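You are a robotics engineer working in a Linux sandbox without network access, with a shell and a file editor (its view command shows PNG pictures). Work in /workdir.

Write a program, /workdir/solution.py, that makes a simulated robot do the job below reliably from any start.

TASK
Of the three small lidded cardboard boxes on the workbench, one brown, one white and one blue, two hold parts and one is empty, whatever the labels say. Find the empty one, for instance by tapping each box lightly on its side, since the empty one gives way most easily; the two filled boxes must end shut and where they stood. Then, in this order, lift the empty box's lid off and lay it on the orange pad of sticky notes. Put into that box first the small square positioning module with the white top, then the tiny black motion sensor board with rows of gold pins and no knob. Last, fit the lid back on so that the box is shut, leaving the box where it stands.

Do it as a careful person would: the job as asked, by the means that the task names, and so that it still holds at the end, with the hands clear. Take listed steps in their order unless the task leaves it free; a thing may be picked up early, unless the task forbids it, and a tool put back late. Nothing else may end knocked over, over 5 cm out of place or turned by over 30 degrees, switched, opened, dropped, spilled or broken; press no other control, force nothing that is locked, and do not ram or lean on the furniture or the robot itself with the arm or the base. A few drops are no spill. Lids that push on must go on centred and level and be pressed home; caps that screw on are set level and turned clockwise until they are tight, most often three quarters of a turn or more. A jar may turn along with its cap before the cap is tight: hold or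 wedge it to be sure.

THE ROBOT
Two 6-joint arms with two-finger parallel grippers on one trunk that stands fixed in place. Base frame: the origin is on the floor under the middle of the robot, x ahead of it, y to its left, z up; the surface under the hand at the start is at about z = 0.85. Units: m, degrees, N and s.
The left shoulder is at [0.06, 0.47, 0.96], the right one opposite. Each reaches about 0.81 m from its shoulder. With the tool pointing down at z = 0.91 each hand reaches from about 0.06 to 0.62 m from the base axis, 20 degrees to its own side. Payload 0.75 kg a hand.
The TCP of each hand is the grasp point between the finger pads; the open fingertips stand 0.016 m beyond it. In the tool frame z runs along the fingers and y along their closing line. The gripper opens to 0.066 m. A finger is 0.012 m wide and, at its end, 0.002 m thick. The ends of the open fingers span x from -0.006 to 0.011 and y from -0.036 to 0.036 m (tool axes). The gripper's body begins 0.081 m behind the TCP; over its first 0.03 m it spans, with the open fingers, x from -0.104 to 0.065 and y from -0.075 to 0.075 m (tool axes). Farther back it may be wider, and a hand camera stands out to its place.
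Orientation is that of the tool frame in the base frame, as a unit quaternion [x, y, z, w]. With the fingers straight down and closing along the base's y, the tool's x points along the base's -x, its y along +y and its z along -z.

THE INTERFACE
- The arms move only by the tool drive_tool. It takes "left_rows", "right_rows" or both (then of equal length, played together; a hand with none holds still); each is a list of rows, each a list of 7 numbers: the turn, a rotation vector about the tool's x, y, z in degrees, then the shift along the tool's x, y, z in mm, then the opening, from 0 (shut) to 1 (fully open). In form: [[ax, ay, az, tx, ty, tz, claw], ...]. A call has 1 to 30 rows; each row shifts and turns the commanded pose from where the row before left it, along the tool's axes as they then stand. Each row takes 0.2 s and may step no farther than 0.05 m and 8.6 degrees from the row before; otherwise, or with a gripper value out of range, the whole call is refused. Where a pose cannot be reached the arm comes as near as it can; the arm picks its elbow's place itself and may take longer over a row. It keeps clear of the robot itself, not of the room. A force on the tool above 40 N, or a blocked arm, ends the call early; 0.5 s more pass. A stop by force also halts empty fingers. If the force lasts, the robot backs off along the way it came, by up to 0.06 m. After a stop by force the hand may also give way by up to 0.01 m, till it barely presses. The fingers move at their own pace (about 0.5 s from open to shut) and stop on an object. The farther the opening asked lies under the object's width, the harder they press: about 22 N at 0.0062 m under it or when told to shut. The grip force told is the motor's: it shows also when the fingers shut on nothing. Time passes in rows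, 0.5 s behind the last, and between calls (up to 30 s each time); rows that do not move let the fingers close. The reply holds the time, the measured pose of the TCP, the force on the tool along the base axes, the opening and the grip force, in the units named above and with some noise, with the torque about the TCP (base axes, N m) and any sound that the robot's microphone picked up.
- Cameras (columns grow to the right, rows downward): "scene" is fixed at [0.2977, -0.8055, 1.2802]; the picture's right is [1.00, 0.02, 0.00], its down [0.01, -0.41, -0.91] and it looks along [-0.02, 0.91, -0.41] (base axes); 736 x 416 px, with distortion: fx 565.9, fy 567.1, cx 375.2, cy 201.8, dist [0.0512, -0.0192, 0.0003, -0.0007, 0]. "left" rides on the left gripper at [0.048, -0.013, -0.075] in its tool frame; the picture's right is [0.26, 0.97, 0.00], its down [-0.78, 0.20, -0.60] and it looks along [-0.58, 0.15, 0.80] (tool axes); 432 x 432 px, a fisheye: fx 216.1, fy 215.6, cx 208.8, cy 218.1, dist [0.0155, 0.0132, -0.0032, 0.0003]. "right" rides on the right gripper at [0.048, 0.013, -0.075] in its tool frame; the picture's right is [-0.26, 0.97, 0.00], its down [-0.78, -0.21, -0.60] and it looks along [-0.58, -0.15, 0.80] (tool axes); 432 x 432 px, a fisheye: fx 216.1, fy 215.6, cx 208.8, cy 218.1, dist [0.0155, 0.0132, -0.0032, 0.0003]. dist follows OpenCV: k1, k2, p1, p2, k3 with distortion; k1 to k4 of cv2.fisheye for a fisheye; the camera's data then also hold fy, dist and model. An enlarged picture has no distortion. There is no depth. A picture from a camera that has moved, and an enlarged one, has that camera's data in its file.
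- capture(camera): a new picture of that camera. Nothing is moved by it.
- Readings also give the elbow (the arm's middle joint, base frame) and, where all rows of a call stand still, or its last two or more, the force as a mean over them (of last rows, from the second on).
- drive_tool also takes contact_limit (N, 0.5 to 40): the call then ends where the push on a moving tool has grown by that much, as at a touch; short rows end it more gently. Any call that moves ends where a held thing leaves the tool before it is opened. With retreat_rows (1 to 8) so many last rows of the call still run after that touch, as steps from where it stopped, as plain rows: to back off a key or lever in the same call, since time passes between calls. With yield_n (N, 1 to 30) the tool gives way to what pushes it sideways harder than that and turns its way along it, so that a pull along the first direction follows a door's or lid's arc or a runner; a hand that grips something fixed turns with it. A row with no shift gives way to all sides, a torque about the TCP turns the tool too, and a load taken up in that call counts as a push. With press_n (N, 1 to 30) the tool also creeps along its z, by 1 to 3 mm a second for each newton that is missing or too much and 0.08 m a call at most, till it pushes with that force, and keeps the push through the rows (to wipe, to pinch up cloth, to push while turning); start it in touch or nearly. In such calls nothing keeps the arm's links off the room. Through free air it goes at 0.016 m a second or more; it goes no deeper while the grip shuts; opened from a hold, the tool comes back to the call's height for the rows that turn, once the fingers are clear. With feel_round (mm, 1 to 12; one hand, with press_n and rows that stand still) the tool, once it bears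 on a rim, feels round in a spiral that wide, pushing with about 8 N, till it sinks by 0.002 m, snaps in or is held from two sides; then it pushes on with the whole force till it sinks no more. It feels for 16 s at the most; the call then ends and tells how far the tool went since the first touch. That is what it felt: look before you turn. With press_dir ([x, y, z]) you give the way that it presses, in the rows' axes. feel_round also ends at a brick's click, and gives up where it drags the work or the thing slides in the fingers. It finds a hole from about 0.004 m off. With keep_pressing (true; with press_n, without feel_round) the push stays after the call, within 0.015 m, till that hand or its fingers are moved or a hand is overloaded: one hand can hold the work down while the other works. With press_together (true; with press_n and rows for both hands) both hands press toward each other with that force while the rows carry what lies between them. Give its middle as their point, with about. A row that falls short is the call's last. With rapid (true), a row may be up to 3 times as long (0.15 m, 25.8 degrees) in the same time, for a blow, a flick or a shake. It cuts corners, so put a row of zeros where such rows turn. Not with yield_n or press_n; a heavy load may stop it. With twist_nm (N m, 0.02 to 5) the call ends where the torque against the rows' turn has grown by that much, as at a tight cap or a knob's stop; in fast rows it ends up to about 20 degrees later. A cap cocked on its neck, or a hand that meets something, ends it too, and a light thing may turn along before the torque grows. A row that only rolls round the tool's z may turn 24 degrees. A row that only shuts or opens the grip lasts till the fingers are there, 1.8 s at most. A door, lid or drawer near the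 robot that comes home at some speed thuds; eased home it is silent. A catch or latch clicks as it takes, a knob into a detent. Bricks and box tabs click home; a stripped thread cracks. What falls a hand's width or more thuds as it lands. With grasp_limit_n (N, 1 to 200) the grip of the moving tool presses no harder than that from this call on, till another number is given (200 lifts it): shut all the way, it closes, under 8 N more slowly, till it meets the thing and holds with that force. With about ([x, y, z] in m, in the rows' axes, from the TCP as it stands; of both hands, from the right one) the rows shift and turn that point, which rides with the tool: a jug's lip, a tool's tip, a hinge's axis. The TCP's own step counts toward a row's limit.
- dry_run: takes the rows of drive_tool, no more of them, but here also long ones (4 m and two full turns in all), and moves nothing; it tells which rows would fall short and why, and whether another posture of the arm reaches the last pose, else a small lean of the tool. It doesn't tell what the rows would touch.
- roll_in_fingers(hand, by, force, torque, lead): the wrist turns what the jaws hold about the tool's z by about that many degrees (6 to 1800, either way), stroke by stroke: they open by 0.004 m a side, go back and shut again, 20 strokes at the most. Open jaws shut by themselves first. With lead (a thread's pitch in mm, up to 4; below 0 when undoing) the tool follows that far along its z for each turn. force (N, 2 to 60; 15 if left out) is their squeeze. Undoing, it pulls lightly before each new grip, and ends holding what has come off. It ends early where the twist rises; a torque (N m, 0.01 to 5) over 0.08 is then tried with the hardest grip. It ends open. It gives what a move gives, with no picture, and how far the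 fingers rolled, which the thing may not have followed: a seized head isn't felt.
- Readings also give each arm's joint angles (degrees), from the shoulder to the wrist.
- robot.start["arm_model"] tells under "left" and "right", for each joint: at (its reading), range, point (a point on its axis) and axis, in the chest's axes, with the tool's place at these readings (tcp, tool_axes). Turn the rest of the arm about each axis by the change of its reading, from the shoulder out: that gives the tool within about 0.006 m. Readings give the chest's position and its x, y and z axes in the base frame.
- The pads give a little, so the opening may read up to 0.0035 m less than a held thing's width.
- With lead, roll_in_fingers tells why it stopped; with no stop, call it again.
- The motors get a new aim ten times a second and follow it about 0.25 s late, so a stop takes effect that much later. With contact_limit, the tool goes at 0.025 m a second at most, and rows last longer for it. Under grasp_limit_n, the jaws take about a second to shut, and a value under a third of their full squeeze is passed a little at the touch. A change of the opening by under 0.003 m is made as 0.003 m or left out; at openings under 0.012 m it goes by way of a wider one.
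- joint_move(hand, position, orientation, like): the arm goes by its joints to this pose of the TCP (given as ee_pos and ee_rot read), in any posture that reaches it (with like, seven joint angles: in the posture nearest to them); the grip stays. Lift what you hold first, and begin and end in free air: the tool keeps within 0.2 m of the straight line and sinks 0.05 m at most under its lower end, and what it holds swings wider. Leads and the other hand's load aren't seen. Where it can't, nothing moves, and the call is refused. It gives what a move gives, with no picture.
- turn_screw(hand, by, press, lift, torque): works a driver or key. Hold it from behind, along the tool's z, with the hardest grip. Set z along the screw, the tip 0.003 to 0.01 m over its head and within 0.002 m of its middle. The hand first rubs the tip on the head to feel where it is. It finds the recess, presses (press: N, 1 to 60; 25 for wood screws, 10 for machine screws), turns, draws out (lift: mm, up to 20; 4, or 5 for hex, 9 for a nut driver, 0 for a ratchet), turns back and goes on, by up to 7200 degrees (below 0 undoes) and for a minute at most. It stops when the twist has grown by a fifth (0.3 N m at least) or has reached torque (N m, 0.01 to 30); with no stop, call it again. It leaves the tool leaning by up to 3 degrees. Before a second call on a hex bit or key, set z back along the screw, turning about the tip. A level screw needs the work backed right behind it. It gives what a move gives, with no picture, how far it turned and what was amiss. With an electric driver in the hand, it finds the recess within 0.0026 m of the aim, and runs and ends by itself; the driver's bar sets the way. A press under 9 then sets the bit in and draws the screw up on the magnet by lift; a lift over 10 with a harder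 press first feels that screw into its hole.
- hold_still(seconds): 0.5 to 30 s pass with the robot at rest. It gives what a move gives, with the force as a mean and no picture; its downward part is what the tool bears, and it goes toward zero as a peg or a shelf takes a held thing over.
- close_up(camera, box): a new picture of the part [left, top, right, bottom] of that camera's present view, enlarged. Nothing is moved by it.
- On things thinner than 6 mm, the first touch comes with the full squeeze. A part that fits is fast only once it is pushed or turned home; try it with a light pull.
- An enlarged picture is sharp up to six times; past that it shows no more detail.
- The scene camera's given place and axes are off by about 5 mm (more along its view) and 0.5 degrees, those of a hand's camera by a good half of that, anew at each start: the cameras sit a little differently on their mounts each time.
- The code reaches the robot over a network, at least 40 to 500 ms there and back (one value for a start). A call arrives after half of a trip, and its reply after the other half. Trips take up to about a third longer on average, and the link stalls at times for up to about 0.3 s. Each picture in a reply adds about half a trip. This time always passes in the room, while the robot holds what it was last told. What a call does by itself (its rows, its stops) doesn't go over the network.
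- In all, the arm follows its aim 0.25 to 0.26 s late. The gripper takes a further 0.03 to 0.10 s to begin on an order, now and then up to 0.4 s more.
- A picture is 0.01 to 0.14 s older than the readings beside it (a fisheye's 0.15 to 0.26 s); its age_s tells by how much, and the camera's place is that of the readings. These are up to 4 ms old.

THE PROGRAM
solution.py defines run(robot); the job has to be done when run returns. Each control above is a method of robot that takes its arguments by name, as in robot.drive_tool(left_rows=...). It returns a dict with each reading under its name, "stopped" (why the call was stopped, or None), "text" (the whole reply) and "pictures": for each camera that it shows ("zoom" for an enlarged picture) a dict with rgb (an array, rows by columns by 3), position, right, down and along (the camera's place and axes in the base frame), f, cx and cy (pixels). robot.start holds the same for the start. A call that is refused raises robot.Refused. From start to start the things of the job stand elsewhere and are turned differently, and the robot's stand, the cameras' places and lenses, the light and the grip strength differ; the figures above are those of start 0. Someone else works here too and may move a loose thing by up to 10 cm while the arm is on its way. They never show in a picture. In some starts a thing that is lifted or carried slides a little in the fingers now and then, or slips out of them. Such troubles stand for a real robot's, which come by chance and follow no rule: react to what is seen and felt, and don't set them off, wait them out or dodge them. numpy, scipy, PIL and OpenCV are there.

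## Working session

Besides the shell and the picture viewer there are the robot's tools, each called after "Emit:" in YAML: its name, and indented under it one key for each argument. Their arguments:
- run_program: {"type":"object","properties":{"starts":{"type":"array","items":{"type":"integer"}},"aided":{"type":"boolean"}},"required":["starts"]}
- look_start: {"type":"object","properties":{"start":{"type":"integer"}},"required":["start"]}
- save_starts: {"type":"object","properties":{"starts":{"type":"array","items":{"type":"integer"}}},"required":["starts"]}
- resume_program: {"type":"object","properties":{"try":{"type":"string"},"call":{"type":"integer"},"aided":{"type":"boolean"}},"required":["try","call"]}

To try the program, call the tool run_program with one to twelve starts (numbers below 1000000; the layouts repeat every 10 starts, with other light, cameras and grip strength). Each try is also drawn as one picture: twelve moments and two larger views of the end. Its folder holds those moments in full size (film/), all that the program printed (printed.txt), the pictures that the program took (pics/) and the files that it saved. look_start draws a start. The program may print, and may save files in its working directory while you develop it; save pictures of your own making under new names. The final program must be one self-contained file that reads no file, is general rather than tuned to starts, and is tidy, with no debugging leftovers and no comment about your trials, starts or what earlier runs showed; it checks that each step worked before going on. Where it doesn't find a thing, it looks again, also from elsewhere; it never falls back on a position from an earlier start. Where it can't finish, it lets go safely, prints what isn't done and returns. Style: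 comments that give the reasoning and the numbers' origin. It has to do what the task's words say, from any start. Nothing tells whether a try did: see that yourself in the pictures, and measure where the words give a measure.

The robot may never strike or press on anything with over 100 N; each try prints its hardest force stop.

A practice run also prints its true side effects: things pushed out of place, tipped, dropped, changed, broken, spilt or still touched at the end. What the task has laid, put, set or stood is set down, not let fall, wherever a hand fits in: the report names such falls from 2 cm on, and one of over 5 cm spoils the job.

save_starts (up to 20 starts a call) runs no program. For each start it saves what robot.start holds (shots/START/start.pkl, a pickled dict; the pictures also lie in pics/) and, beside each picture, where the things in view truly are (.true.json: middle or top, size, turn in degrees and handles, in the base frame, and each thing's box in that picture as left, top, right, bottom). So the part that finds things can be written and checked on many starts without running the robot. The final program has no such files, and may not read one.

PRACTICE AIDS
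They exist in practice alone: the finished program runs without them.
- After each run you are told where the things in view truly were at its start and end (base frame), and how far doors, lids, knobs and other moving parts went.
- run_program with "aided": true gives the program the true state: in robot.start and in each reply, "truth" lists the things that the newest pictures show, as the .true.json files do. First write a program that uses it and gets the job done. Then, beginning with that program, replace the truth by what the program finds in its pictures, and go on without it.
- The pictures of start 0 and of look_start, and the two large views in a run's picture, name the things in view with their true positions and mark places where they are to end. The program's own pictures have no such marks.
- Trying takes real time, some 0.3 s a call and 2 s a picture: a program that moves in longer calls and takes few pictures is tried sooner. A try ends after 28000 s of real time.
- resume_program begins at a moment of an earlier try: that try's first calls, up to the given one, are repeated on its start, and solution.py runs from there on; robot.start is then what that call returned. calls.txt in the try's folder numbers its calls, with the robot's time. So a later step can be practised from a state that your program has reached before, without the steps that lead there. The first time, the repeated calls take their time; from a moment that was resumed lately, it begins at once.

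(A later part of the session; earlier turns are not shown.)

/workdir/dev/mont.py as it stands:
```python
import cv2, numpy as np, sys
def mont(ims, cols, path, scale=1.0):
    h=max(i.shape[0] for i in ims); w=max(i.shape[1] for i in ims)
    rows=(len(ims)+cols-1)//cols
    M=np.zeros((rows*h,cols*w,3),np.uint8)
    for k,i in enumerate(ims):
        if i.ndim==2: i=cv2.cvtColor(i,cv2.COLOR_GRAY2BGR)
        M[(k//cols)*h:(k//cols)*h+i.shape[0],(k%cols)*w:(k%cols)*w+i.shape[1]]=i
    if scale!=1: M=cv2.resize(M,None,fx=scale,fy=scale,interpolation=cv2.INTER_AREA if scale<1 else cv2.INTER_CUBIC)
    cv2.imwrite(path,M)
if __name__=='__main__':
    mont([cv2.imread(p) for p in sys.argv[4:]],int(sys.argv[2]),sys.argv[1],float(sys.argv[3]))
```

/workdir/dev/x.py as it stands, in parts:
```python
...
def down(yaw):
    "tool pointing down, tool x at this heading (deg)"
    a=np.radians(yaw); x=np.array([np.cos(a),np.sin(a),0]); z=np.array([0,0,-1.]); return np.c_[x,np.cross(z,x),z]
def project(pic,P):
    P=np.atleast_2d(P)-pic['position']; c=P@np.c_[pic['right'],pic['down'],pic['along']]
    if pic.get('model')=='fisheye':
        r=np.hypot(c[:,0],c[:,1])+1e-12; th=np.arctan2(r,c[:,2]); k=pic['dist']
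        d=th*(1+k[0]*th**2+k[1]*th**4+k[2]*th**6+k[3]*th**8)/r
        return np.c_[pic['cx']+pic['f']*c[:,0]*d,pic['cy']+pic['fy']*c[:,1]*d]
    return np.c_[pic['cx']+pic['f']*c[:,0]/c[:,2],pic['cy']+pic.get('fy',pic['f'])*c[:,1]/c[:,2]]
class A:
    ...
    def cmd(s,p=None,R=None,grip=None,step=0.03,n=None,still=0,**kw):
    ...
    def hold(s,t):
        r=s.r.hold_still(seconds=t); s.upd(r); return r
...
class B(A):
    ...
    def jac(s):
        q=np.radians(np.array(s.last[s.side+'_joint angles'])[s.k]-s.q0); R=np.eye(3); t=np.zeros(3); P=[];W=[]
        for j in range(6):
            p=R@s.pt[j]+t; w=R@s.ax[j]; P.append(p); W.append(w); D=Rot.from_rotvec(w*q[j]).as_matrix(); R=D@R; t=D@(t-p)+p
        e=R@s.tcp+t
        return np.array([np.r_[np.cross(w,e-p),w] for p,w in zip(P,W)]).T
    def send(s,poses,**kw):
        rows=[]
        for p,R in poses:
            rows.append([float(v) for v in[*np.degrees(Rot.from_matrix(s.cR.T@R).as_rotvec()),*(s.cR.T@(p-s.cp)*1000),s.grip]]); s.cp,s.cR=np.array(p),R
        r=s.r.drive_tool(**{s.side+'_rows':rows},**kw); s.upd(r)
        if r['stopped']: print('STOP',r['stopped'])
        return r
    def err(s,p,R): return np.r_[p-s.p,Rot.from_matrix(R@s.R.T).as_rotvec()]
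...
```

Emit:
run_program:
  starts: [4]

```text
start 4: the program ran to its end; ended at 98 s after 54 calls; force stops 0; side effects: none; picture: runs/006_start4/film.png
truly, at the start (base frame, m): 
truly, at the end (base frame, m): 
 -0.7] [-0.16  0.16  0.16] dq [-0.04  0.12 -0.03  0.24 -0.12  0.06]
  it 5 [-0.4  0.4  1. ] [ 0.16 -0.   -0.  ] dq [ 0.05 -0.08 -0.08 -0.1   0.29  0.08]
2 6
  it 0 [-8.9 -3.3  0.5] [ 0.32  0.16 -0.  ] dq [ 1.26 -0.25  0.26 -0.06  0.35  1.28]
  it 1 [-0.6  0.5  0.9] [-0.16  0.   -0.16] dq [-0.02 -0.28  0.22  0.09 -0.08 -0.2 ]
  it 2 [ 1.  -1.5 -1.2] [ 0.    0.16 -0.16] dq [-0.07  0.44 -0.42  0.14  0.06 -0.27]
  it 3 [-0.2  0.4  0.7] [-0.16 -0.16 -0.08] dq [ 0.01 -0.27  0.25 -0.05 -0.21 -0.06]
  it 4 [ 0.9 -1.3  0.8] [-0.08 -0.08 -0.08] dq [ 0.    0.17 -0.41 -0.02  0.13 -0.07]
  it 5 [ 0.6 -0.9  0.6] [ 0.08 -0.08  0.16] dq [ 0.05  0.17 -0.38 -0.12  0.23  0.25]
3 6
  it 0 [-3.1  1.  -3. ] [ 0.08 -0.08  0.16] dq [ 0.32 -0.29  1.04 -0.12 -0.72  0.51]
  it 1 [ 0.4  0.4 -0. ] [-0.16 -0.16  0.16] dq [-0.06 -0.16  0.25 -0.05 -0.31  0.12]
  it 2 [-0.9 -0.5  0.8] [-0.08 -0.08 -0.08] dq [ 0.14 -0.13  0.04 -0.02 -0.02  0.07]
  it 3 [ 0.2 -0.9 -0.6] [ 0.    0.   -0.08] dq [ 0.04  0.19 -0.15 -0.   -0.04 -0.04]
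  it 4 [ 0.2  0.1 -0.1] [ 0.    0.   -0.08] dq [-0.04  0.01  0.01 -0.   -0.02 -0.12]
  it 5 [ 0.4  0.3 -0.2] [0.   0.16 0.08] dq [-0.14  0.06 -0.04  0.14  0.07 -0.1 ]
4 6
  it 0 [ 4.7 -0.3  2.6] [-0.   -0.16  0.16] dq [-0.44  0.32 -0.99 -0.14  0.57 -0.24]
  it 1 [ 1.  -1.7 -0. ] [-0.24 -0.08  0.16] dq [-0.01  0.21 -0.3   0.07 -0.16  0.13]
  it 2 [ 0.2 -0.9  0.6] [-0.08 -0.08 -0.16] dq [ 0.06  0.06 -0.2  -0.02  0.03 -0.1 ]
  it 3 [-0.8  0.7  0.5] [0.   0.   0.08] dq [ 0.04 -0.21  0.22  0.   -0.01  0.12]
  it 4 [-0.4  0.6 -0.1] [ 0.    0.16 -0.  ] dq [-0.06 -0.06  0.12  0.14  0.03 -0.1 ]
  it 5 [-0.4  0.2 -1.2] [ 0.08  0.08 -0.  ] dq [ 0.02  0.07  0.14  0.02 -0.1   0.02]
5 6
[-0.3 -0.5  0.1]
  it 0 [-0.3 -0.5 -2.9] [-0.16  0.   -0.  ] dq [ 0.03  0.12  0.4   0.09 -0.66  0.01]
  it 1 [-0.1  0.3  1.8] [-0.08 -0.08 -0.  ] dq [ 0.   -0.22 -0.02 -0.02  0.13  0.01]
0 2
  it 0 [-0.4  1.1 -2.9] [ 0.08  0.08 -0.16] dq [-0.05  0.03  0.54  0.02 -0.46 -0.21]
  it 1 [ 0.5 -0.6  1.5] [0.   0.   0.16] dq [-0.01  0.06 -0.38  0.    0.32  0.15]
1 2
  it 0 [ 0.6 -0.9 -2.9] [-0.24 -0.08 -0.16] dq [-0.03  0.21  0.27  0.07 -0.73 -0.21]
  it 1 [ 0.5  0.1 -0.3] [-0.   -0.16  0.16] dq [ 0.    0.    0.06 -0.14 -0.16  0.21]
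2 2
  it 0 [ 0.6 -0.1 -3.3] [0.   0.   0.16] dq [-0.06  0.28  0.26  0.   -0.54  0.1 ]
  it 1 [ 0.6 -0.9 -0.1] [-0.16  0.   -0.08] dq [-0.04  0.12 -0.16  0.1  -0.1  -0.15]
3 2
[ 0.134   0.7447  0.2903  0.2532 -0.3542 -0.1801] [ 0.0556  1.7163  0.5103 -0.1362 -0.0115  0.2625]
```

```bash
cd /workdir; cat runs/006_start4/printed.txt | head -30
```

```text
lag [ 2.7012  1.5929  0.5029  0.8401 -0.5402 -5.5111] ["left joints allow a turn about the tool's z of: [140.0, -210.0]"]
[0, 0, -40] lag [-0.057   0.468   0.5788  0.2284 -0.5069 -0.4388] ["left joints allow a turn about the tool's z of: [140.0, -210.0]"]
[0, 0, 30] lag [-0.0314 -0.8436 -0.3696  0.2582  0.1129 -0.4108] ["left joints allow a turn about the tool's z of: [140.0, -210.0]"]
[30, 0, 0] lag [-0.1483  0.5436 -0.479   0.2615  0.1312 -0.2727] ["left joints allow a turn about the tool's z of: [130.0, -210.0]"]
[-30, 0, 0] lag [ 0.088  -1.6547  0.7466  0.2052 -0.5274  0.0485] ["left joints allow a turn about the tool's z of: [140.0, -210.0]"]
[0, 30, 0] lag [-0.2238 -1.5337  0.6449  0.2878 -0.3134 -0.2904] ["left joints allow a turn about the tool's z of: [130.0, -210.0]"]
[0, -30, 0] lag [-0.0575  0.6999 -0.5942  0.2945  0.1894 -0.1137] ["left joints allow a turn about the tool's z of: [140.0, -210.0]"]
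[0, 0, -30] lag [-0.0694  0.6069  0.5517  0.2486 -0.5044 -0.1316] ["left joints allow a turn about the tool's z of: [140.0, -210.0]"]
  it 0 [-0.4  0.2 -5.4] [ 0.41  0.57 -0.  ] dq [-0.08  0.61  0.17  0.25 -0.12 -0.15]
  it 1 [ 0.3 -0.9 -1.2] [-0.16  0.16 -0.  ] dq [-0.07  0.2  -0.06  0.23 -0.18 -0.13]
  it 2 [-2.  -0.1  1.2] [0.08 0.08 0.16] dq [ 0.22 -0.19  0.04  0.02  0.27  0.38]
  it 3 [ 1.  -0.6  1.1] [-0.4  -0.24  0.08] dq [-0.08 -0.17  0.02  0.03 -0.33 -0.  ]
  it 4 [-0.6  0.1  1.1] [-0.16  0.   -0.08] dq [ 0.02 -0.22  0.11  0.1  -0.02 -0.09]
  it 5 [-0.   0.6  1. ] [-0.   -0.16 -0.08] dq [ 0.02 -0.21  0.1  -0.14  0.01 -0.02]
0 6
  it 0 [-0.3 -1.2  1.6] [-0.08  0.24  0.16] dq [ 0.01  0.11 -0.48  0.26  0.44  0.09]
  it 1 [ 0.5 -0.9  0.9] [-0.08 -0.08 -0.32] dq [ 0.02  0.07 -0.28 -0.02  0.1  -0.3 ]
  it 2 [ 0.2 -0.4  0.7] [0.   0.   0.16] dq [ 0.01  0.05 -0.21  0.    0.16  0.17]
  it 3 [-0.9  0.6 -0. ] [-0.16  0.   -0.32] dq [ 0.01 -0.27  0.4   0.09 -0.27 -0.34]
  it 4 [-1.1  1.1  0.6] [ 0.08  0.08 -0.32] dq [ 0.03 -0.24  0.23  0.02  0.11 -0.3 ]
  it 5 [0.1 0.3 0.8] [-0.24 -0.08 -0.08] dq [-0.07 -0.23  0.19  0.07 -0.2  -0.17]
1 6
  it 0 [ 3.5  4.2 -2. ] [-0.24  0.08 -0.16] dq [-0.81 -0.27  0.8   0.21 -0.69 -1.02]
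  it 1 [ 0.3  0.2 -0.5] [ 0.16 -0.    0.32] dq [-0.01  0.11 -0.06 -0.1   0.08  0.34]
  it 2 [-0.6 -0.4 -0.5] [ 0.    0.16 -0.16] dq [ 0.03  0.08 -0.01  0.14  0.03 -0.17]
  it 3 [ 0.3  0.2 -0.6] [ 0.16 -0.    0.16] dq [-0.01  0.11 -0.05 -0.1   0.07  0.18]
  it 4 [-0.1 -0.8 -0.7] [-0.16  0.16  0.16] dq [-0.04  0.12 -0.03  0.24 -0.12  0.06]
  it 5 [-0.4  0.4  1. ] [ 0.16 -0.   -0.  ] dq [ 0.05 -0.08 -0.08 -0.1   0.29  0.08]
2 6
  it 0 [-8.9 -3.3  0.5] [ 0.32  0.16 -0.  ] dq [ 1.26 -0.25  0.26 -0.06  0.35  1.28]
```

```bash
cd /workdir; cat > solution.py <<'E'
import sys; sys.path.insert(0,'/workdir/dev')
from x import *
def run(robot):
    a=B(robot,'left'); b=B(robot,'right')
    b.cmd([.3,-.38,1.08])
    c=np.array([.3,.08,.95]); R=down(90)
    a.cmd(c+[0,0,.04],R); a.cmd(c,R); a.hold(10)
    J=a.jac(); D=[]
    def go(qs):
        poses=[]
        for q in qs:
            v=J@np.radians(q); poses.append((c+v[:3],Rot.from_rotvec(v[3:]).as_matrix()@R))
        t0=a.last['clock']; r=a.send(poses); D.append((t0,r['clock'],np.array(qs),-np.degrees(np.linalg.solve(J,a.err(c,R))),-np.degrees(np.linalg.solve(J[:3,:3],a.err(c,R)[:3])),r['left_joint angles'],r['left_ft_force']))
    amp=np.array([.4,1,.7,0,0,0])
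    u=np.r_[np.arange(0,2.01,.25),[2]*3,np.arange(2,-2.51,-.25),[-2.5]*3,np.arange(-2.5,0.01,.25),[0]*5]
    for k in u: go([amp*k])
    for k,n in [(1.5,1),(0,1),(1.5,2),(0,1),(1.5,4),(0,1),(-2,1),(0,1),(-2,2),(0,1),(-2,4),(0,1)]:
        go([amp*k]*n+[amp*0])
    for rep in range(3):
        s=[2.5,-2.3,2.1,-1.9,1.7,-1.5,1.3,-1.1,.9,-.7,.5,-.3,0]
        go([amp*k for k in s for _ in range(2)]); go([amp*0]); go([amp*[3,-3,3][rep]]*3)
    pickle.dump(D,open('D.pkl','wb'))
E
cat > dev/a2.py <<'E'
from x import *
import sys
D=pickle.load(open(sys.argv[1],'rb'))
for t0,t1,qs,q6,q3,ja,F in D: print(f'{t1:6.1f}',len(qs),np.round(qs[0][:3],2),np.round(q3,2),np.round(qs[-1][:3]-q3,2),np.round(q6[3:],1))
E
```

```text
(no output)
```

Emit:
run_program:
  starts: [4]

```text
start 4: the program crashed; ended at 90 s after 67 calls; force stops 0; side effects: none; picture: runs/007_start4/film.png
truly, at the start (base frame, m): 
truly, at the end (base frame, m): 
Traceback (most recent call last):
  File "solution.py", line 21, in run
    go([amp*k for k in s for _ in range(2)]); go([amp*0]); go([amp*[3,-3,3][rep]]*3)
    ~~^^^^^^^^^^^^^^^^^^^^^^^^^^^^^^^^^^^^^^
  File "solution.py", line 13, in go
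    t0=a.last['clock']; r=a.send(poses); D.append((t0,r['clock'],np.array(qs),-np.degrees(np.linalg.solve(J,a.err(c,R))),-np.degrees(np.linalg.solve(J[:3,:3],a.err(c,R)[:3])),r['left_joint angles'],r['left_ft_force']))
                          ~~~~~~^^^^^^^
  File "/workdir/dev/x.py", line 99, in send
    r=s.r.drive_tool(**{s.side+'_rows':rows},**kw); s.upd(r)
Refused: row 3 steps farther than a row can; nothing moved
```

```bash
cd /workdir/dev; python3 a2.py ../runs/007_start4/D.pkl | sed 's/  */ /g'
```

```text
Traceback (most recent call last):
  File "/workdir/dev/a2.py", line 3, in <module>
    D=pickle.load(open(sys.argv[1],'rb'))
                  ~~~~^^^^^^^^^^^^^^^^^^
FileNotFoundError: [Errno 2] No such file or directory: '../runs/007_start4/D.pkl'
```

```bash
cd /workdir; sed -i 's/s=\[2.5,-2.3,2.1,-1.9,/s=[1.5,-1.9,/; s/go(\[amp\*\[3,-3,3\]\[rep\]\]\*3)/go([amp*[2.5,-2.5,2.5][rep]]*3); go([amp*0])/' solution.py
```

```text
(no output)
```

Emit:
run_program:
  starts: [4]

```text
start 4: the program ran to its end; ended at 116 s after 78 calls; force stops 0; side effects: none; picture: runs/008_start4/film.png
truly, at the start (base frame, m): 
truly, at the end (base frame, m):
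```

```bash
cd /workdir/dev; python3 a2.py ../runs/008_start4/D.pkl | sed 's/  */ /g'
```

```text
 19.6 1 [0. 0. 0.] [-0.19 -0.22 -0.2 ] [0.19 0.22 0.2 ] [-0.2 0. 0.3]
 20.6 1 [0.1 0.25 0.18] [-0.18 -0.22 -0.16] [0.28 0.47 0.33] [-0.2 -0.1 0.1]
 21.6 1 [0.2 0.5 0.35] [-0.08 0.13 -0.16] [0.28 0.37 0.51] [-0.3 -0. 0.2]
 22.7 1 [0.3 0.75 0.52] [-0.03 0.36 0.08] [0.33 0.39 0.44] [-0.3 -0.2 0.1]
 23.8 1 [0.4 1. 0.7] [0.01 0.44 0.49] [0.39 0.56 0.21] [-0.3 -0.2 0.1]
 24.8 1 [0.5 1.25 0.88] [0.2 0.76 0.55] [0.3 0.49 0.33] [-0.2 -0.3 0. ]
 25.9 1 [0.6 1.5 1.05] [0.23 0.95 0.78] [0.37 0.55 0.27] [-0.3 -0.2 0.1]
 27.1 1 [0.7 1.75 1.22] [0.4 1.2 0.88] [0.3 0.55 0.35] [-0.3 -0.2 0.1]
 28.1 1 [0.8 2. 1.4] [0.51 1.5 0.89] [0.29 0.5 0.51] [-0.3 -0.3 0.1]
 29.2 1 [0.8 2. 1.4] [0.5 1.56 0.98] [0.3 0.44 0.42] [-0.3 -0.2 0. ]
 30.3 1 [0.8 2. 1.4] [0.52 1.58 1.02] [0.28 0.42 0.38] [-0.3 -0.3 0. ]
 31.4 1 [0.8 2. 1.4] [0.56 1.57 1.1 ] [0.24 0.43 0.3 ] [-0.3 -0.2 0.2]
 32.4 1 [0.8 2. 1.4] [0.57 1.57 1.13] [0.23 0.43 0.27] [-0.3 -0.2 0.2]
 33.6 1 [0.7 1.75 1.22] [0.56 1.46 1.32] [ 0.14 0.29 -0.1 ] [-0.3 0.1 0.2]
 34.7 1 [0.6 1.5 1.05] [0.54 1.48 1.25] [ 0.06 0.02 -0.2 ] [-0.3 0.1 0.1]
 35.7 1 [0.5 1.25 0.88] [0.49 1.41 1.13] [ 0.01 -0.16 -0.26] [-0.4 0.2 0.1]
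 36.8 1 [0.4 1. 0.7] [0.36 1.41 1.06] [ 0.04 -0.41 -0.36] [-0.3 0.3 0.2]
 37.8 1 [0.3 0.75 0.52] [0.35 1.44 0.95] [-0.05 -0.69 -0.43] [-0.3 0. 0. ]
 38.8 1 [0.2 0.5 0.35] [0.27 1.5 0.73] [-0.07 -1. -0.38] [-0.3 0.1 0.1]
 40.0 1 [0.1 0.25 0.18] [0.18 1.39 0.49] [-0.08 -1.14 -0.31] [-0.3 0.3 0.2]
 41.0 1 [0. 0. 0.] [0.1 1.31 0.25] [-0.1 -1.31 -0.25] [-0.3 0.4 0.1]
 42.1 1 [-0.1 -0.25 -0.18] [-0.09 1.47 -0.13] [-0.01 -1.72 -0.05] [-0.4 0.1 0.2]
 43.3 1 [-0.2 -0.5 -0.35] [-0.26 1.27 -0.24] [ 0.06 -1.77 -0.11] [-0.4 -0.2 0.1]
 44.4 1 [-0.3 -0.75 -0.52] [-0.4 1.03 -0.26] [ 0.1 -1.78 -0.27] [-0.3 -0.2 -0.1]
 45.4 1 [-0.4 -1. -0.7] [-0.43 0.67 -0.35] [ 0.03 -1.67 -0.35] [-0.3 -0. -0.1]
 46.4 1 [-0.5 -1.25 -0.88] [-0.47 0.55 -0.55] [-0.03 -1.8 -0.33] [-0.4 -0.1 0.1]
 47.4 1 [-0.6 -1.5 -1.05] [-0.53 0.44 -0.86] [-0.07 -1.94 -0.19] [-0.3 0. 0.2]
 48.5 1 [-0.7 -1.75 -1.22] [-0.69 0.01 -0.9 ] [-0.01 -1.76 -0.33] [-0.3 0. 0. ]
 49.6 1 [-0.8 -2. -1.4] [-0.81 -0.27 -0.97] [ 0.01 -1.73 -0.43] [-0.3 0. 0. ]
 50.9 1 [-0.9 -2.25 -1.58] [-0.87 -0.39 -1.48] [-0.03 -1.86 -0.1 ] [-0.3 0.2 0.1]
 52.0 1 [-1. -2.5 -1.75] [-0.97 -0.77 -1.5 ] [-0.03 -1.73 -0.25] [-0.3 -0. 0. ]
 53.1 1 [-1. -2.5 -1.75] [-0.97 -0.8 -1.55] [-0.03 -1.7 -0.2 ] [-0.2 -0.1 -0. ]
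 54.2 1 [-1. -2.5 -1.75] [-0.96 -0.84 -1.6 ] [-0.04 -1.66 -0.15] [-0.3 -0.1 0.2]
 55.3 1 [-1. -2.5 -1.75] [-0.97 -0.88 -1.63] [-0.03 -1.62 -0.12] [-0.3 -0. 0.2]
 56.4 1 [-1. -2.5 -1.75] [-1.02 -0.88 -1.68] [ 0.02 -1.62 -0.07] [-0.1 0. 0. ]
 57.4 1 [-0.9 -2.25 -1.58] [-1.02 -0.93 -1.68] [ 0.12 -1.32 0.11] [-0.3 -0. 0.1]
 58.5 1 [-0.8 -2. -1.4] [-0.96 -0.8 -1.54] [ 0.16 -1.2 0.14] [-0.1 -0.3 0.1]
 59.5 1 [-0.7 -1.75 -1.22] [-0.95 -0.94 -1.27] [ 0.25 -0.81 0.05] [-0.3 -0.1 0.2]
 60.6 1 [-0.6 -1.5 -1.05] [-0.91 -0.9 -1.21] [ 0.31 -0.6 0.16] [-0.3 -0.1 0.1]
 61.7 1 [-0.5 -1.25 -0.88] [-0.77 -0.95 -1.11] [ 0.27 -0.3 0.23] [-0.4 -0.1 0.3]
 62.7 1 [-0.4 -1. -0.7] [-0.71 -0.98 -1.04] [ 0.31 -0.02 0.34] [-0.1 -0.1 -0.1]
 63.7 1 [-0.3 -0.75 -0.52] [-0.6 -0.97 -0.69] [0.3 0.22 0.17] [-0.3 -0.1 0.1]
 64.8 1 [-0.2 -0.5 -0.35] [-0.45 -0.91 -0.49] [0.25 0.41 0.14] [-0.2 -0.1 0.2]
 65.8 1 [-0.1 -0.25 -0.18] [-0.44 -0.79 -0.43] [0.34 0.54 0.25] [-0.3 -0. 0.1]
 67.0 1 [0. 0. 0.] [-0.26 -0.51 -0.16] [0.26 0.51 0.16] [-0.3 -0.1 0.1]
 68.0 1 [0. 0. 0.] [-0.25 -0.44 -0.11] [0.25 0.44 0.11] [-0.3 -0.1 0.1]
 69.1 1 [0. 0. 0.] [-0.25 -0.45 -0.08] [0.25 0.45 0.08] [-0.4 -0.1 0.2]
 70.2 1 [0. 0. 0.] [-0.25 -0.44 -0.08] [0.25 0.44 0.08] [-0.4 -0.1 0.2]
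 71.2 1 [0. 0. 0.] [-0.24 -0.42 -0.07] [0.24 0.42 0.07] [-0.4 -0.2 0.2]
 72.2 1 [0. 0. 0.] [-0.24 -0.41 -0.07] [0.24 0.41 0.07] [-0.2 -0.1 0.1]
 73.5 2 [0.6 1.5 1.05] [-0.06 0.41 0.31] [ 0.06 -0.41 -0.31] [-0.3 0.1 0.1]
 74.9 2 [0. 0. 0.] [-0.08 0.32 0.26] [ 0.08 -0.32 -0.26] [-0.3 0.3 0.1]
 76.3 3 [0.6 1.5 1.05] [0.05 0.9 0.51] [-0.05 -0.9 -0.51] [-0.4 -0. 0.1]
 77.5 2 [0. 0. 0.] [-0.07 0.86 0.49] [ 0.07 -0.86 -0.49] [-0.4 0. 0. ]
 79.4 5 [0.6 1.5 1.05] [0.11 1.01 0.7 ] [-0.11 -1.01 -0.7 ] [-0.5 -0.1 0.2]
 80.7 2 [0. 0. 0.] [0.08 1. 0.65] [-0.08 -1. -0.65] [-0.5 -0.2 0.3]
 81.9 2 [-0.8 -2. -1.4] [-0.51 0.4 -0.35] [ 0.51 -0.4 0.35] [-0.3 -0.1 -0. ]
 83.2 2 [0. 0. 0.] [-0.45 0.37 -0.19] [ 0.45 -0.37 0.19] [-0.2 -0.2 -0.1]
 84.7 3 [-0.8 -2. -1.4] [-0.45 -0.14 -0.55] [0.45 0.14 0.55] [-0.3 -0.1 -0.1]
 86.0 2 [0. 0. 0.] [-0.39 -0.11 -0.34] [0.39 0.11 0.34] [-0.4 -0.2 0. ]
 87.8 5 [-0.8 -2. -1.4] [-0.3 -0.18 -0.22] [0.3 0.18 0.22] [-0.3 -0.3 0. ]
 89.0 2 [0. 0. 0.] [-0.28 -0.17 -0.15] [0.28 0.17 0.15] [-0.4 -0.4 0.1]
 94.3 22 [0.6 1.5 1.05] [-0.05 1.03 -0.13] [ 0.05 -1.03 0.13] [-0.3 -0.2 0.3]
 95.4 1 [0. 0. 0.] [-0.06 1.02 -0.11] [ 0.06 -1.02 0.11] [-0.3 -0.2 0.3]
 96.9 3 [1. 2.5 1.75] [0.62 2.17 1.17] [0.38 0.33 0.58] [-0.4 -0.2 0.3]
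 97.9 1 [0. 0. 0.] [-0.02 1.64 0.83] [ 0.02 -1.64 -0.83] [-0.2 -0.3 -0.1]
 103.2 22 [0.6 1.5 1.05] [-0.04 0.8 -0.14] [ 0.04 -0.8 0.14] [-0.4 -0.2 0.2]
 104.2 1 [0. 0. 0.] [-0.04 0.8 -0.16] [ 0.04 -0.8 0.16] [-0.4 -0.1 0.2]
 105.7 3 [-1. -2.5 -1.75] [-0.95 -0.79 -1.69] [-0.05 -1.71 -0.06] [-0.3 0.3 0.1]
 106.7 1 [0. 0. 0.] [-0.32 -0.72 -0.45] [0.32 0.72 0.45] [-0.3 0.1 0.2]
 111.9 22 [0.6 1.5 1.05] [-0.14 0.93 -0.3 ] [ 0.14 -0.93 0.3 ] [-0.3 0. 0.2]
 113.0 1 [0. 0. 0.] [-0.14 0.92 -0.3 ] [ 0.14 -0.92 0.3 ] [-0.3 0.1 0.2]
 114.5 3 [1. 2.5 1.75] [0.78 2.27 1.37] [0.22 0.23 0.38] [-0.2 -0.2 -0. ]
 115.5 1 [0. 0. 0.] [0.13 1.85 0.55] [-0.13 -1.85 -0.55] [-0.3 -0.3 0.2]
```

```bash
cd /workdir
cat > solution.py <<'E'
import sys; sys.path.insert(0,'/workdir/dev')
from x import *
def run(robot):
    a=B(robot,'left'); b=B(robot,'right')
    b.cmd([.28,-.3,.97]); a.cmd([.28,.3,.97])
    for arm,flip in((a,0),(b,1)):
        for g in(1,.45):
            arm.cmd(grip=g,still=3)
            for sy in(-1,1):
                w=arm.last[arm.side+'_grip_width']
                pic=dict(robot.start['pictures'][arm.side]); R0=Rot.from_quat(robot.start[arm.side+'_ee_rot']).as_matrix()
                u,v=project(pic,np.array(robot.start[arm.side+'_ee_pos'])+R0@[0,sy*w/2,.010])[0]
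                arm.pic([u-40,v-40,u+40,v+40],f'{g} {sy}')
    pickle.dump(a.log+b.log,open('log.pkl','wb'))
E
```

```text
(no output)
```

Emit:
run_program:
  starts: [0,1,2,3,4,5,6,7,8,9]

```text
start 0: the program ran to its end; ended at 19 s after 14 calls; force stops 0; side effects: none; picture: runs/009_start0/film.png
truly, at the start (base frame, m): 
truly, at the end (base frame, m): box lid middle [0.43, -0.017, 0.869], turned -90.0 degrees; sticky notes middle [0.384, -0.257, 0.855], turned 122.0 degrees; positioning module middle [0.415, 0.071, 0.853], turned 20.0 degrees; parts box middle [0.43, -0.017, 0.861], turned -90.0 degrees; motion sensor board middle [0.426, -0.13, 0.856], turned 70.0 degrees; box lid middle [0.33, 0.143, 0.869], turned -90.0 degrees; parts box middle [0.33, 0.143, 0.861], turned -90.0 degrees; box lid middle [0.3, -0.017, 0.869], turned -90.0 degrees; parts box middle [0.3, -0.017, 0.861], turned -90.0 degrees; red lead middle [0.553, 0.145, 0.865]; servo plug middle [0.623, -0.186, 0.853], turned 0.0 degrees; display module middle [0.563, 0.066, 0.854], turned -88.0 degrees; black lead middle [0.549, -0.033, 0.864]; charger board middle [0.566, 0.04, 0.854], turned -89.0 degrees; probe lead middle [0.592, 0.524, 0.857]; encoder knob middle [0.559, 0.019, 0.875], turned to 0.0 degrees (shut 0.0, open 360.0)
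truly, parts that move: encoder knob turns from 0 (shut) to 360 (open) degrees: 0 at the start, 0 to 0 on the way, 0 at the end

start 1: the program ran to its end; ended at 11 s after 14 calls; force stops 0; side effects: none; picture: runs/009_start1/film.png
truly, at the start (base frame, m): 
truly, at the end (base frame, m): box lid middle [0.38, 0.039, 0.869], turned -90.0 degrees; sticky notes middle [0.293, -0.118, 0.855], turned 144.0 degrees; positioning module middle [0.432, 0.132, 0.853], turned -139.0 degrees; parts box middle [0.38, 0.039, 0.861], turned -90.0 degrees; motion sensor board middle [0.378, -0.123, 0.856], turned 39.0 degrees; box lid middle [0.28, 0.199, 0.869], turned -90.0 degrees; parts box middle [0.28, 0.199, 0.861], turned -90.0 degrees; box lid middle [0.25, 0.039, 0.869], turned -90.0 degrees; parts box middle [0.25, 0.039, 0.861], turned -90.0 degrees; servo plug middle [0.573, -0.236, 0.853], turned 0.0 degrees; red lead middle [0.503, 0.095, 0.865]; black lead middle [0.499, -0.083, 0.864]; probe lead middle [0.542, 0.474, 0.857]; servo lead middle [0.561, -0.118, 0.856]; test probe middle [0.615, 0.315, 0.857], turned -90.0 degrees; encoder knob middle [0.509, -0.031, 0.875], turned to 0.0 degrees (shut 0.0, open 360.0)
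truly, parts that move: encoder knob turns from 0 (shut) to 360 (open) degrees: 0 at the start, 0 to 0 on the way, 0 at the end

start 2: the program ran to its end; ended at 13 s after 14 calls; force stops 0; side effects: none; picture: runs/009_start2/film.png
truly, at the start (base frame, m): box lid middle [0.38, -0.039, 0.869], turned -90.0 degrees; sticky notes middle [0.312, -0.309, 0.855], turned 141.0 degrees; positioning module middle [0.434, -0.06, 0.853], turned 85.0 degrees; parts box middle [0.38, -0.039, 0.861], turned -90.0 degrees; motion sensor board middle [0.426, -0.271, 0.856], turned 142.0 degrees; box lid middle [0.28, 0.121, 0.869], turned -90.0 degrees; box lid middle [0.25, -0.039, 0.869], turned -90.0 degrees; parts box middle [0.28, 0.121, 0.861], turned -90.0 degrees; parts box middle [0.25, -0.039, 0.861], turned -90.0 degrees; soldering iron middle [0.629, -0.425, 0.891], turned 0.0 degrees; header board middle [0.63, -0.295, 0.858], turned -90.0 degrees; encoder knob middle [0.509, 0.019, 0.875], turned to 0.0 degrees (shut 0.0, open 360.0); black lead middle [0.499, -0.033, 0.864]; rotary encoder middle [0.513, 0.019, 0.859], turned -87.0 degrees; display module middle [0.513, 0.066, 0.854], turned -88.0 degrees; servo plug middle [0.573, -0.186, 0.853], turned 0.0 degrees
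truly, at the end (base frame, m): box lid middle [0.38, -0.039, 0.869], turned -90.0 degrees; sticky notes middle [0.312, -0.309, 0.855], turned 141.0 degrees; positioning module middle [0.434, -0.06, 0.853], turned 85.0 degrees; parts box middle [0.38, -0.039, 0.861], turned -90.0 degrees; motion sensor board middle [0.426, -0.271, 0.856], turned 142.0 degrees; box lid middle [0.28, 0.121, 0.869], turned -90.0 degrees; parts box middle [0.28, 0.121, 0.861], turned -90.0 degrees; box lid middle [0.25, -0.039, 0.869], turned -90.0 degrees; parts box middle [0.25, -0.039, 0.861], turned -90.0 degrees; red lead middle [0.503, 0.145, 0.865]; servo plug middle [0.573, -0.186, 0.853], turned 0.0 degrees; display module middle [0.513, 0.066, 0.854], turned -88.0 degrees; probe lead middle [0.542, 0.524, 0.857]; black lead middle [0.499, -0.033, 0.864]; test probe middle [0.615, 0.365, 0.857], turned -90.0 degrees; brass tip cleaner middle [0.56, -0.51, 0.863], turned -90.0 degrees
truly, parts that move: encoder knob turns from 0 (shut) to 360 (open) degrees: 0 at the start, 0 to 0 on the way, 0 at the end

start 3: the program ran to its end; ended at 14 s after 14 calls; force stops 0; side effects: none; picture: runs/009_start3/film.png
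truly, at the start (base frame, m): box lid middle [0.38, 0.044, 0.869], turned -90.0 degrees; sticky notes middle [0.256, -0.132, 0.855], turned -22.0 degrees; positioning module middle [0.328, 0.102, 0.853], turned 42.0 degrees; parts box middle [0.38, 0.044, 0.861], turned -90.0 degrees; motion sensor board middle [0.392, -0.116, 0.856], turned -65.0 degrees; box lid middle [0.25, 0.044, 0.869], turned -90.0 degrees; parts box middle [0.25, 0.044, 0.861], turned -90.0 degrees; box lid middle [0.28, 0.204, 0.869], turned -90.0 degrees; parts box middle [0.28, 0.204, 0.861], turned -90.0 degrees; black lead middle [0.499, -0.083, 0.864]; red lead middle [0.503, 0.095, 0.865]; encoder knob middle [0.509, -0.031, 0.875], turned to 0.0 degrees (shut 0.0, open 360.0); rotary encoder middle [0.513, -0.031, 0.859], turned -87.0 degrees; display module middle [0.513, 0.016, 0.854], turned -88.0 degrees; protective film middle [0.513, 0.012, 0.86], turned -88.0 degrees; charger board middle [0.516, -0.01, 0.854], turned -89.0 degrees
truly, at the end (base frame, m): box lid middle [0.38, 0.044, 0.869], turned -90.0 degrees; sticky notes middle [0.256, -0.132, 0.855], turned -22.0 degrees; positioning module middle [0.328, 0.102, 0.853], turned 42.0 degrees; parts box middle [0.38, 0.044, 0.861], turned -90.0 degrees; motion sensor board middle [0.392, -0.116, 0.856], turned -65.0 degrees; box lid middle [0.28, 0.204, 0.869], turned -90.0 degrees; parts box middle [0.28, 0.204, 0.861], turned -90.0 degrees; box lid middle [0.25, 0.044, 0.869], turned -90.0 degrees; parts box middle [0.25, 0.044, 0.861], turned -90.0 degrees; red lead middle [0.503, 0.095, 0.865]; black lead middle [0.499, -0.083, 0.864]; probe lead middle [0.542, 0.474, 0.857]; servo lead middle [0.561, -0.117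, 0.856]; test probe middle [0.615, 0.315, 0.857], turned -90.0 degrees; encoder knob middle [0.509, -0.031, 0.875], turned to 0.0 degrees (shut 0.0, open 360.0); header board middle [0.63, -0.345, 0.858], turned -90.0 degrees
truly, parts that move: encoder knob turns from 0 (shut) to 360 (open) degrees: 0 at the start, 0 to 0 on the way, 0 at the end

start 4: the program ran to its end; ended at 16 s after 14 calls; force stops 0; side effects: none; picture: runs/009_start4/film.png
truly, at the start (base frame, m): 
truly, at the end (base frame, m): box lid middle [0.38, 0.111, 0.869], turned -90.0 degrees; sticky notes middle [0.315, -0.007, 0.855], turned -66.0 degrees; positioning module middle [0.406, 0.225, 0.853], turned 170.0 degrees; parts box middle [0.38, 0.111, 0.861], turned -90.0 degrees; motion sensor board middle [0.399, -0.03, 0.856], turned -120.0 degrees; box lid middle [0.28, 0.271, 0.869], turned -90.0 degrees; parts box middle [0.28, 0.271, 0.861], turned -90.0 degrees; box lid middle [0.25, 0.111, 0.869], turned -90.0 degrees; parts box middle [0.25, 0.111, 0.861], turned -90.0 degrees; black lead middle [0.499, -0.133, 0.864]; probe lead middle [0.542, 0.424, 0.857]; servo lead middle [0.561, -0.168, 0.856]; encoder knob middle [0.509, -0.081, 0.875], turned to 0.0 degrees (shut 0.0, open 360.0); rotary encoder middle [0.512, -0.081, 0.859], turned -87.0 degrees; test probe middle [0.615, 0.265, 0.857], turned -90.0 degrees; red lead middle [0.503, 0.045, 0.865]
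truly, parts that move: encoder knob turns from 0 (shut) to 360 (open) degrees: 0 at the start, 0 to 0 on the way, 0 at the end

start 5: the program ran to its end; ended at 13 s after 14 calls; force stops 0; side effects: none; picture: runs/009_start5/film.png
truly, at the start (base frame, m): 
truly, at the end (base frame, m): box lid middle [0.38, -0.055, 0.869], turned -90.0 degrees; sticky notes middle [0.239, -0.156, 0.855], turned -21.0 degrees; positioning module middle [0.329, 0.006, 0.853], turned 70.0 degrees; parts box middle [0.38, -0.055, 0.861], turned -90.0 degrees; motion sensor board middle [0.421, -0.284, 0.856], turned -56.0 degrees; box lid middle [0.28, 0.105, 0.869], turned -90.0 degrees; parts box middle [0.28, 0.105, 0.861], turned -90.0 degrees; box lid middle [0.25, -0.055, 0.869], turned -90.0 degrees; parts box middle [0.25, -0.055, 0.861], turned -90.0 degrees; red lead middle [0.503, 0.145, 0.865]; servo plug middle [0.573, -0.186, 0.853], turned 0.0 degrees; display module middle [0.513, 0.066, 0.854], turned -88.0 degrees; black lead middle [0.499, -0.033, 0.864]; probe lead middle [0.542, 0.524, 0.857]; header board middle [0.63, -0.295, 0.858], turned -90.0 degrees; brass tip cleaner middle [0.56, -0.51, 0.863], turned -90.0 degrees

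start 6: the program ran to its end; ended at 15 s after 14 calls; force stops 0; side effects: none; picture: runs/009_start6/film.png
truly, at the start (base frame, m): 
truly, at the end (base frame, m): box lid middle [0.38, 0.191, 0.869], turned -90.0 degrees; sticky notes middle [0.305, 0.008, 0.855], turned -172.0 degrees; positioning module middle [0.421, 0.283, 0.853], turned -79.0 degrees; parts box middle [0.38, 0.191, 0.861], turned -90.0 degrees; motion sensor board middle [0.407, 0.111, 0.856], turned 137.0 degrees; box lid middle [0.28, 0.351, 0.869], turned -90.0 degrees; parts box middle [0.28, 0.351, 0.861], turned -90.0 degrees; box lid middle [0.25, 0.191, 0.869], turned -90.0 degrees; parts box middle [0.25, 0.191, 0.861], turned -90.0 degrees; red lead middle [0.503, 0.095, 0.865]; servo plug middle [0.573, -0.236, 0.853], turned 0.0 degrees; black lead middle [0.499, -0.083, 0.864]; probe lead middle [0.542, 0.474, 0.857]; servo lead middle [0.561, -0.118, 0.856]; test probe middle [0.615, 0.315, 0.857], turned -90.0 degrees; encoder knob middle [0.509, -0.031, 0.875], turned to 0.0 degrees (shut 0.0, open 360.0)
truly, parts that move: encoder knob turns from 0 (shut) to 360 (open) degrees: 0 at the start, 0 to 0 on the way, 0 at the end; servo tester switch turns from -12 (shut) to 12 (open) degrees: -12 at the start, -12 to -12 on the way, -12 at the end

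start 7: the program ran to its end; ended at 13 s after 14 calls; force stops 0; side effects: none; picture: runs/009_start7/film.png
truly, at the start (base frame, m): box lid middle [0.38, 0.237, 0.869], turned -90.0 degrees; sticky notes middle [0.238, -0.037, 0.855], turned -9.0 degrees; positioning module middle [0.447, 0.289, 0.853], turned 129.0 degrees; parts box middle [0.38, 0.237, 0.861], turned -90.0 degrees; motion sensor board middle [0.431, 0.107, 0.856], turned -39.0 degrees; brass tip cleaner middle [0.56, -0.51, 0.863], turned -90.0 degrees; solder wire middle [0.538, -0.602, 0.876]; iron cord middle [0.552, -0.582, 0.857]; solder spool middle [0.57, -0.605, 0.888], turned to -0.0 degrees (shut 0.0, open 360.0); soldering iron middle [0.629, -0.425, 0.891], turned 0.0 degrees; box lid middle [0.28, 0.397, 0.869], turned -90.0 degrees; solder reel stand middle [0.57, -0.605, 0.874], turned -90.0 degrees; parts box middle [0.28, 0.397, 0.861], turned -90.0 degrees; box lid middle [0.25, 0.237, 0.869], turned -90.0 degrees; iron rest middle [0.657, -0.425, 0.876], turned -90.0 degrees; parts box middle [0.25, 0.237, 0.861], turned -90.0 degrees
truly, at the end (base frame, m): box lid middle [0.38, 0.237, 0.869], turned -90.0 degrees; sticky notes middle [0.238, -0.037, 0.855], turned -9.0 degrees; positioning module middle [0.447, 0.289, 0.853], turned 129.0 degrees; parts box middle [0.38, 0.237, 0.861], turned -90.0 degrees; motion sensor board middle [0.431, 0.107, 0.856], turned -39.0 degrees; box lid middle [0.25, 0.237, 0.869], turned -90.0 degrees; parts box middle [0.25, 0.237, 0.861], turned -90.0 degrees; box lid middle [0.28, 0.397, 0.869], turned -90.0 degrees; parts box middle [0.28, 0.397, 0.861], turned -90.0 degrees; red lead middle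 [0.503, 0.145, 0.865]; display module middle [0.513, 0.066, 0.854], turned -88.0 degrees; black lead middle [0.499, -0.033, 0.864]; brass tip cleaner middle [0.56, -0.51, 0.863], turned -90.0 degrees; header board middle [0.63, -0.295, 0.858], turned -90.0 degrees; soldering iron middle [0.629, -0.425, 0.891], turned 0.0 degrees; test probe middle [0.615, 0.365, 0.857], turned -90.0 degrees
truly, parts that move: solder spool turns from 0 (shut) to 360 (open) degrees: -0 at the start, -0 to -0 on the way, -0 at the end; servo tester switch turns from -12 (shut) to 12 (open) degrees: -12 at the start, -12 to -12 on the way, -12 at the end; encoder knob turns from 0 (shut) to 360 (open) degrees: 0 at the start, 0 to 0 on the way, 0 at the end

start 8: the program ran to its end; ended at 11 s after 14 calls; force stops 0; side effects: none; picture: runs/009_start8/film.png
truly, at the start (base frame, m): box lid middle [0.38, 0.195, 0.869], turned -90.0 degrees; sticky notes middle [0.293, 0.091, 0.855], turned -40.0 degrees; positioning module middle [0.418, 0.274, 0.853], turned 63.0 degrees; parts box middle [0.38, 0.195, 0.861], turned -90.0 degrees; motion sensor board middle [0.433, 0.158, 0.856], turned -56.0 degrees; box lid middle [0.28, 0.355, 0.869], turned -90.0 degrees; brass tip cleaner middle [0.56, -0.56, 0.863], turned -90.0 degrees; parts box middle [0.28, 0.355, 0.861], turned -90.0 degrees; soldering iron middle [0.629, -0.475, 0.891], turned 0.0 degrees; box lid middle [0.25, 0.195, 0.869], turned -90.0 degrees; solder wire middle [0.538, -0.652, 0.876]; iron cord middle [0.552, -0.632, 0.857]; parts box middle [0.25, 0.195, 0.861], turned -90.0 degrees; solder spool middle [0.57, -0.655, 0.888], turned to -0.0 degrees (shut 0.0, open 360.0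); solder reel stand middle [0.57, -0.655, 0.874], turned -90.0 degrees; header board middle [0.63, -0.345, 0.858], turned -90.0 degrees
truly, at the end (base frame, m): box lid middle [0.38, 0.195, 0.869], turned -90.0 degrees; sticky notes middle [0.293, 0.091, 0.855], turned -40.0 degrees; positioning module middle [0.418, 0.274, 0.853], turned 63.0 degrees; parts box middle [0.38, 0.195, 0.861], turned -90.0 degrees; motion sensor board middle [0.433, 0.158, 0.856], turned -56.0 degrees; box lid middle [0.28, 0.355, 0.869], turned -90.0 degrees; parts box middle [0.28, 0.355, 0.861], turned -90.0 degrees; box lid middle [0.25, 0.195, 0.869], turned -90.0 degrees; parts box middle [0.25, 0.195, 0.861], turned -90.0 degrees; red lead middle [0.503, 0.095, 0.865]; black lead middle [0.499, -0.083, 0.864]; probe lead middle [0.542, 0.474, 0.857]; servo lead middle [0.561, -0.117, 0.856]; test probe middle [0.615, 0.315, 0.857], turned -90.0 degrees; header board middle [0.63, -0.345, 0.858], turned -90.0 degrees; encoder knob middle [0.509, -0.031, 0.875], turned to 0.0 degrees (shut 0.0, open 360.0)
truly, parts that move: solder spool turns from 0 (shut) to 360 (open) degrees: -0 at the start, -0 to -0 on the way, -0 at the end; encoder knob turns from 0 (shut) to 360 (open) degrees: 0 at the start, 0 to 0 on the way, 0 at the end; servo tester switch turns from -12 (shut) to 12 (open) degrees: -12 at the start, -12 to -12 on the way, -12 at the end

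start 9: the program ran to its end; ended at 12 s after 14 calls; force stops 0; side effects: none; picture: runs/009_start9/film.png
truly, at the start (base frame, m): box lid middle [0.38, -0.19, 0.869], turned -90.0 degrees; sticky notes middle [0.239, -0.439, 0.855], turned -57.0 degrees; positioning module middle [0.434, -0.073, 0.853], turned 37.0 degrees; parts box middle [0.38, -0.19, 0.861], turned -90.0 degrees; motion sensor board middle [0.351, -0.277, 0.856], turned 148.0 degrees; probe lead middle [0.542, 0.424, 0.857]; probe lead middle [0.61, 0.395, 0.86]; meter dial middle [0.69, 0.45, 0.89], turned to -60.0 degrees (shut -60.0, open 60.0); hot plate switch middle [0.641, 0.647, 0.877], turned to -12.0 degrees (shut -12.0, open 12.0); multimeter middle [0.696, 0.45, 0.873], turned -90.0 degrees; test probe middle [0.665, 0.265, 0.857], turned -90.0 degrees; reflow hot plate middle [0.718, 0.605, 0.883], turned -90.0 degrees; brass tip cleaner middle [0.56, -0.61, 0.863], turned -90.0 degrees; soldering iron middle [0.629, -0.525, 0.891], turned 0.0 degrees; solder wire middle [0.538, -0.702, 0.876]; iron cord middle [0.552, -0.682, 0.857]
truly, at the end (base frame, m): box lid middle [0.38, -0.19, 0.869], turned -90.0 degrees; sticky notes middle [0.239, -0.439, 0.855], turned -57.0 degrees; positioning module middle [0.434, -0.073, 0.853], turned 37.0 degrees; parts box middle [0.38, -0.19, 0.861], turned -90.0 degrees; motion sensor board middle [0.351, -0.277, 0.856], turned 148.0 degrees; box lid middle [0.25, -0.19, 0.869], turned -90.0 degrees; parts box middle [0.25, -0.19, 0.861], turned -90.0 degrees; box lid middle [0.28, -0.03, 0.869], turned -90.0 degrees; black lead middle [0.499, -0.133, 0.864]; parts box middle [0.28, -0.03, 0.861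], turned -90.0 degrees; probe lead middle [0.542, 0.424, 0.857]; servo lead middle [0.561, -0.167, 0.856]; encoder knob middle [0.509, -0.081, 0.875], turned to 0.0 degrees (shut 0.0, open 360.0); rotary encoder middle [0.513, -0.081, 0.859], turned -87.0 degrees; red lead middle [0.503, 0.045, 0.865]; charger board middle [0.516, -0.06, 0.854], turned -89.0 degrees
truly, parts that move: meter dial turns from -60 (shut) to 60 (open) degrees: -60 at the start, -60 to -60 on the way, -60 at the end; hot plate switch turns from -12 (shut) to 12 (open) degrees: -12 at the start, -12 to -12 on the way, -12 at the end; encoder knob turns from 0 (shut) to 360 (open) degrees: 0 at the start, 0 to 0 on the way, 0 at the end
```

```bash
cd /workdir/dev; ls ../runs; cat > a3.py <<'E'
from x import *
from mont import mont
import glob
ims=[]
for f in sorted(glob.glob('../runs/0*/log.pkl'))[1:3]:
    for e in pickle.load(open(f,'rb'))[:4]:
        im=e['pic']['rgb'][...,::-1].copy(); im=(255*(im/255.)**.55).astype(np.uint8)
        w=e['last'][e['cam']+'_grip_width']; sy=int(e['tag'].split()[1])
        for x in(-.006,.006):
            u,v=project(e['pic'],e['p']+e['R']@[x,sy*w/2,.016])[0]; cv2.circle(im,(int(u),int(v)),3,(0,0,255),-1)
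        ims.append(im)
mont(ims,4,'m1.png')
E
python3 a3.py
```

```text
002_start1
003_start3
004_start3
005_start4
006_start4
007_start4
008_start4
009_start0
009_start1
009_start2
009_start3
009_start4
009_start5
009_start6
009_start7
009_start8
009_start9
```

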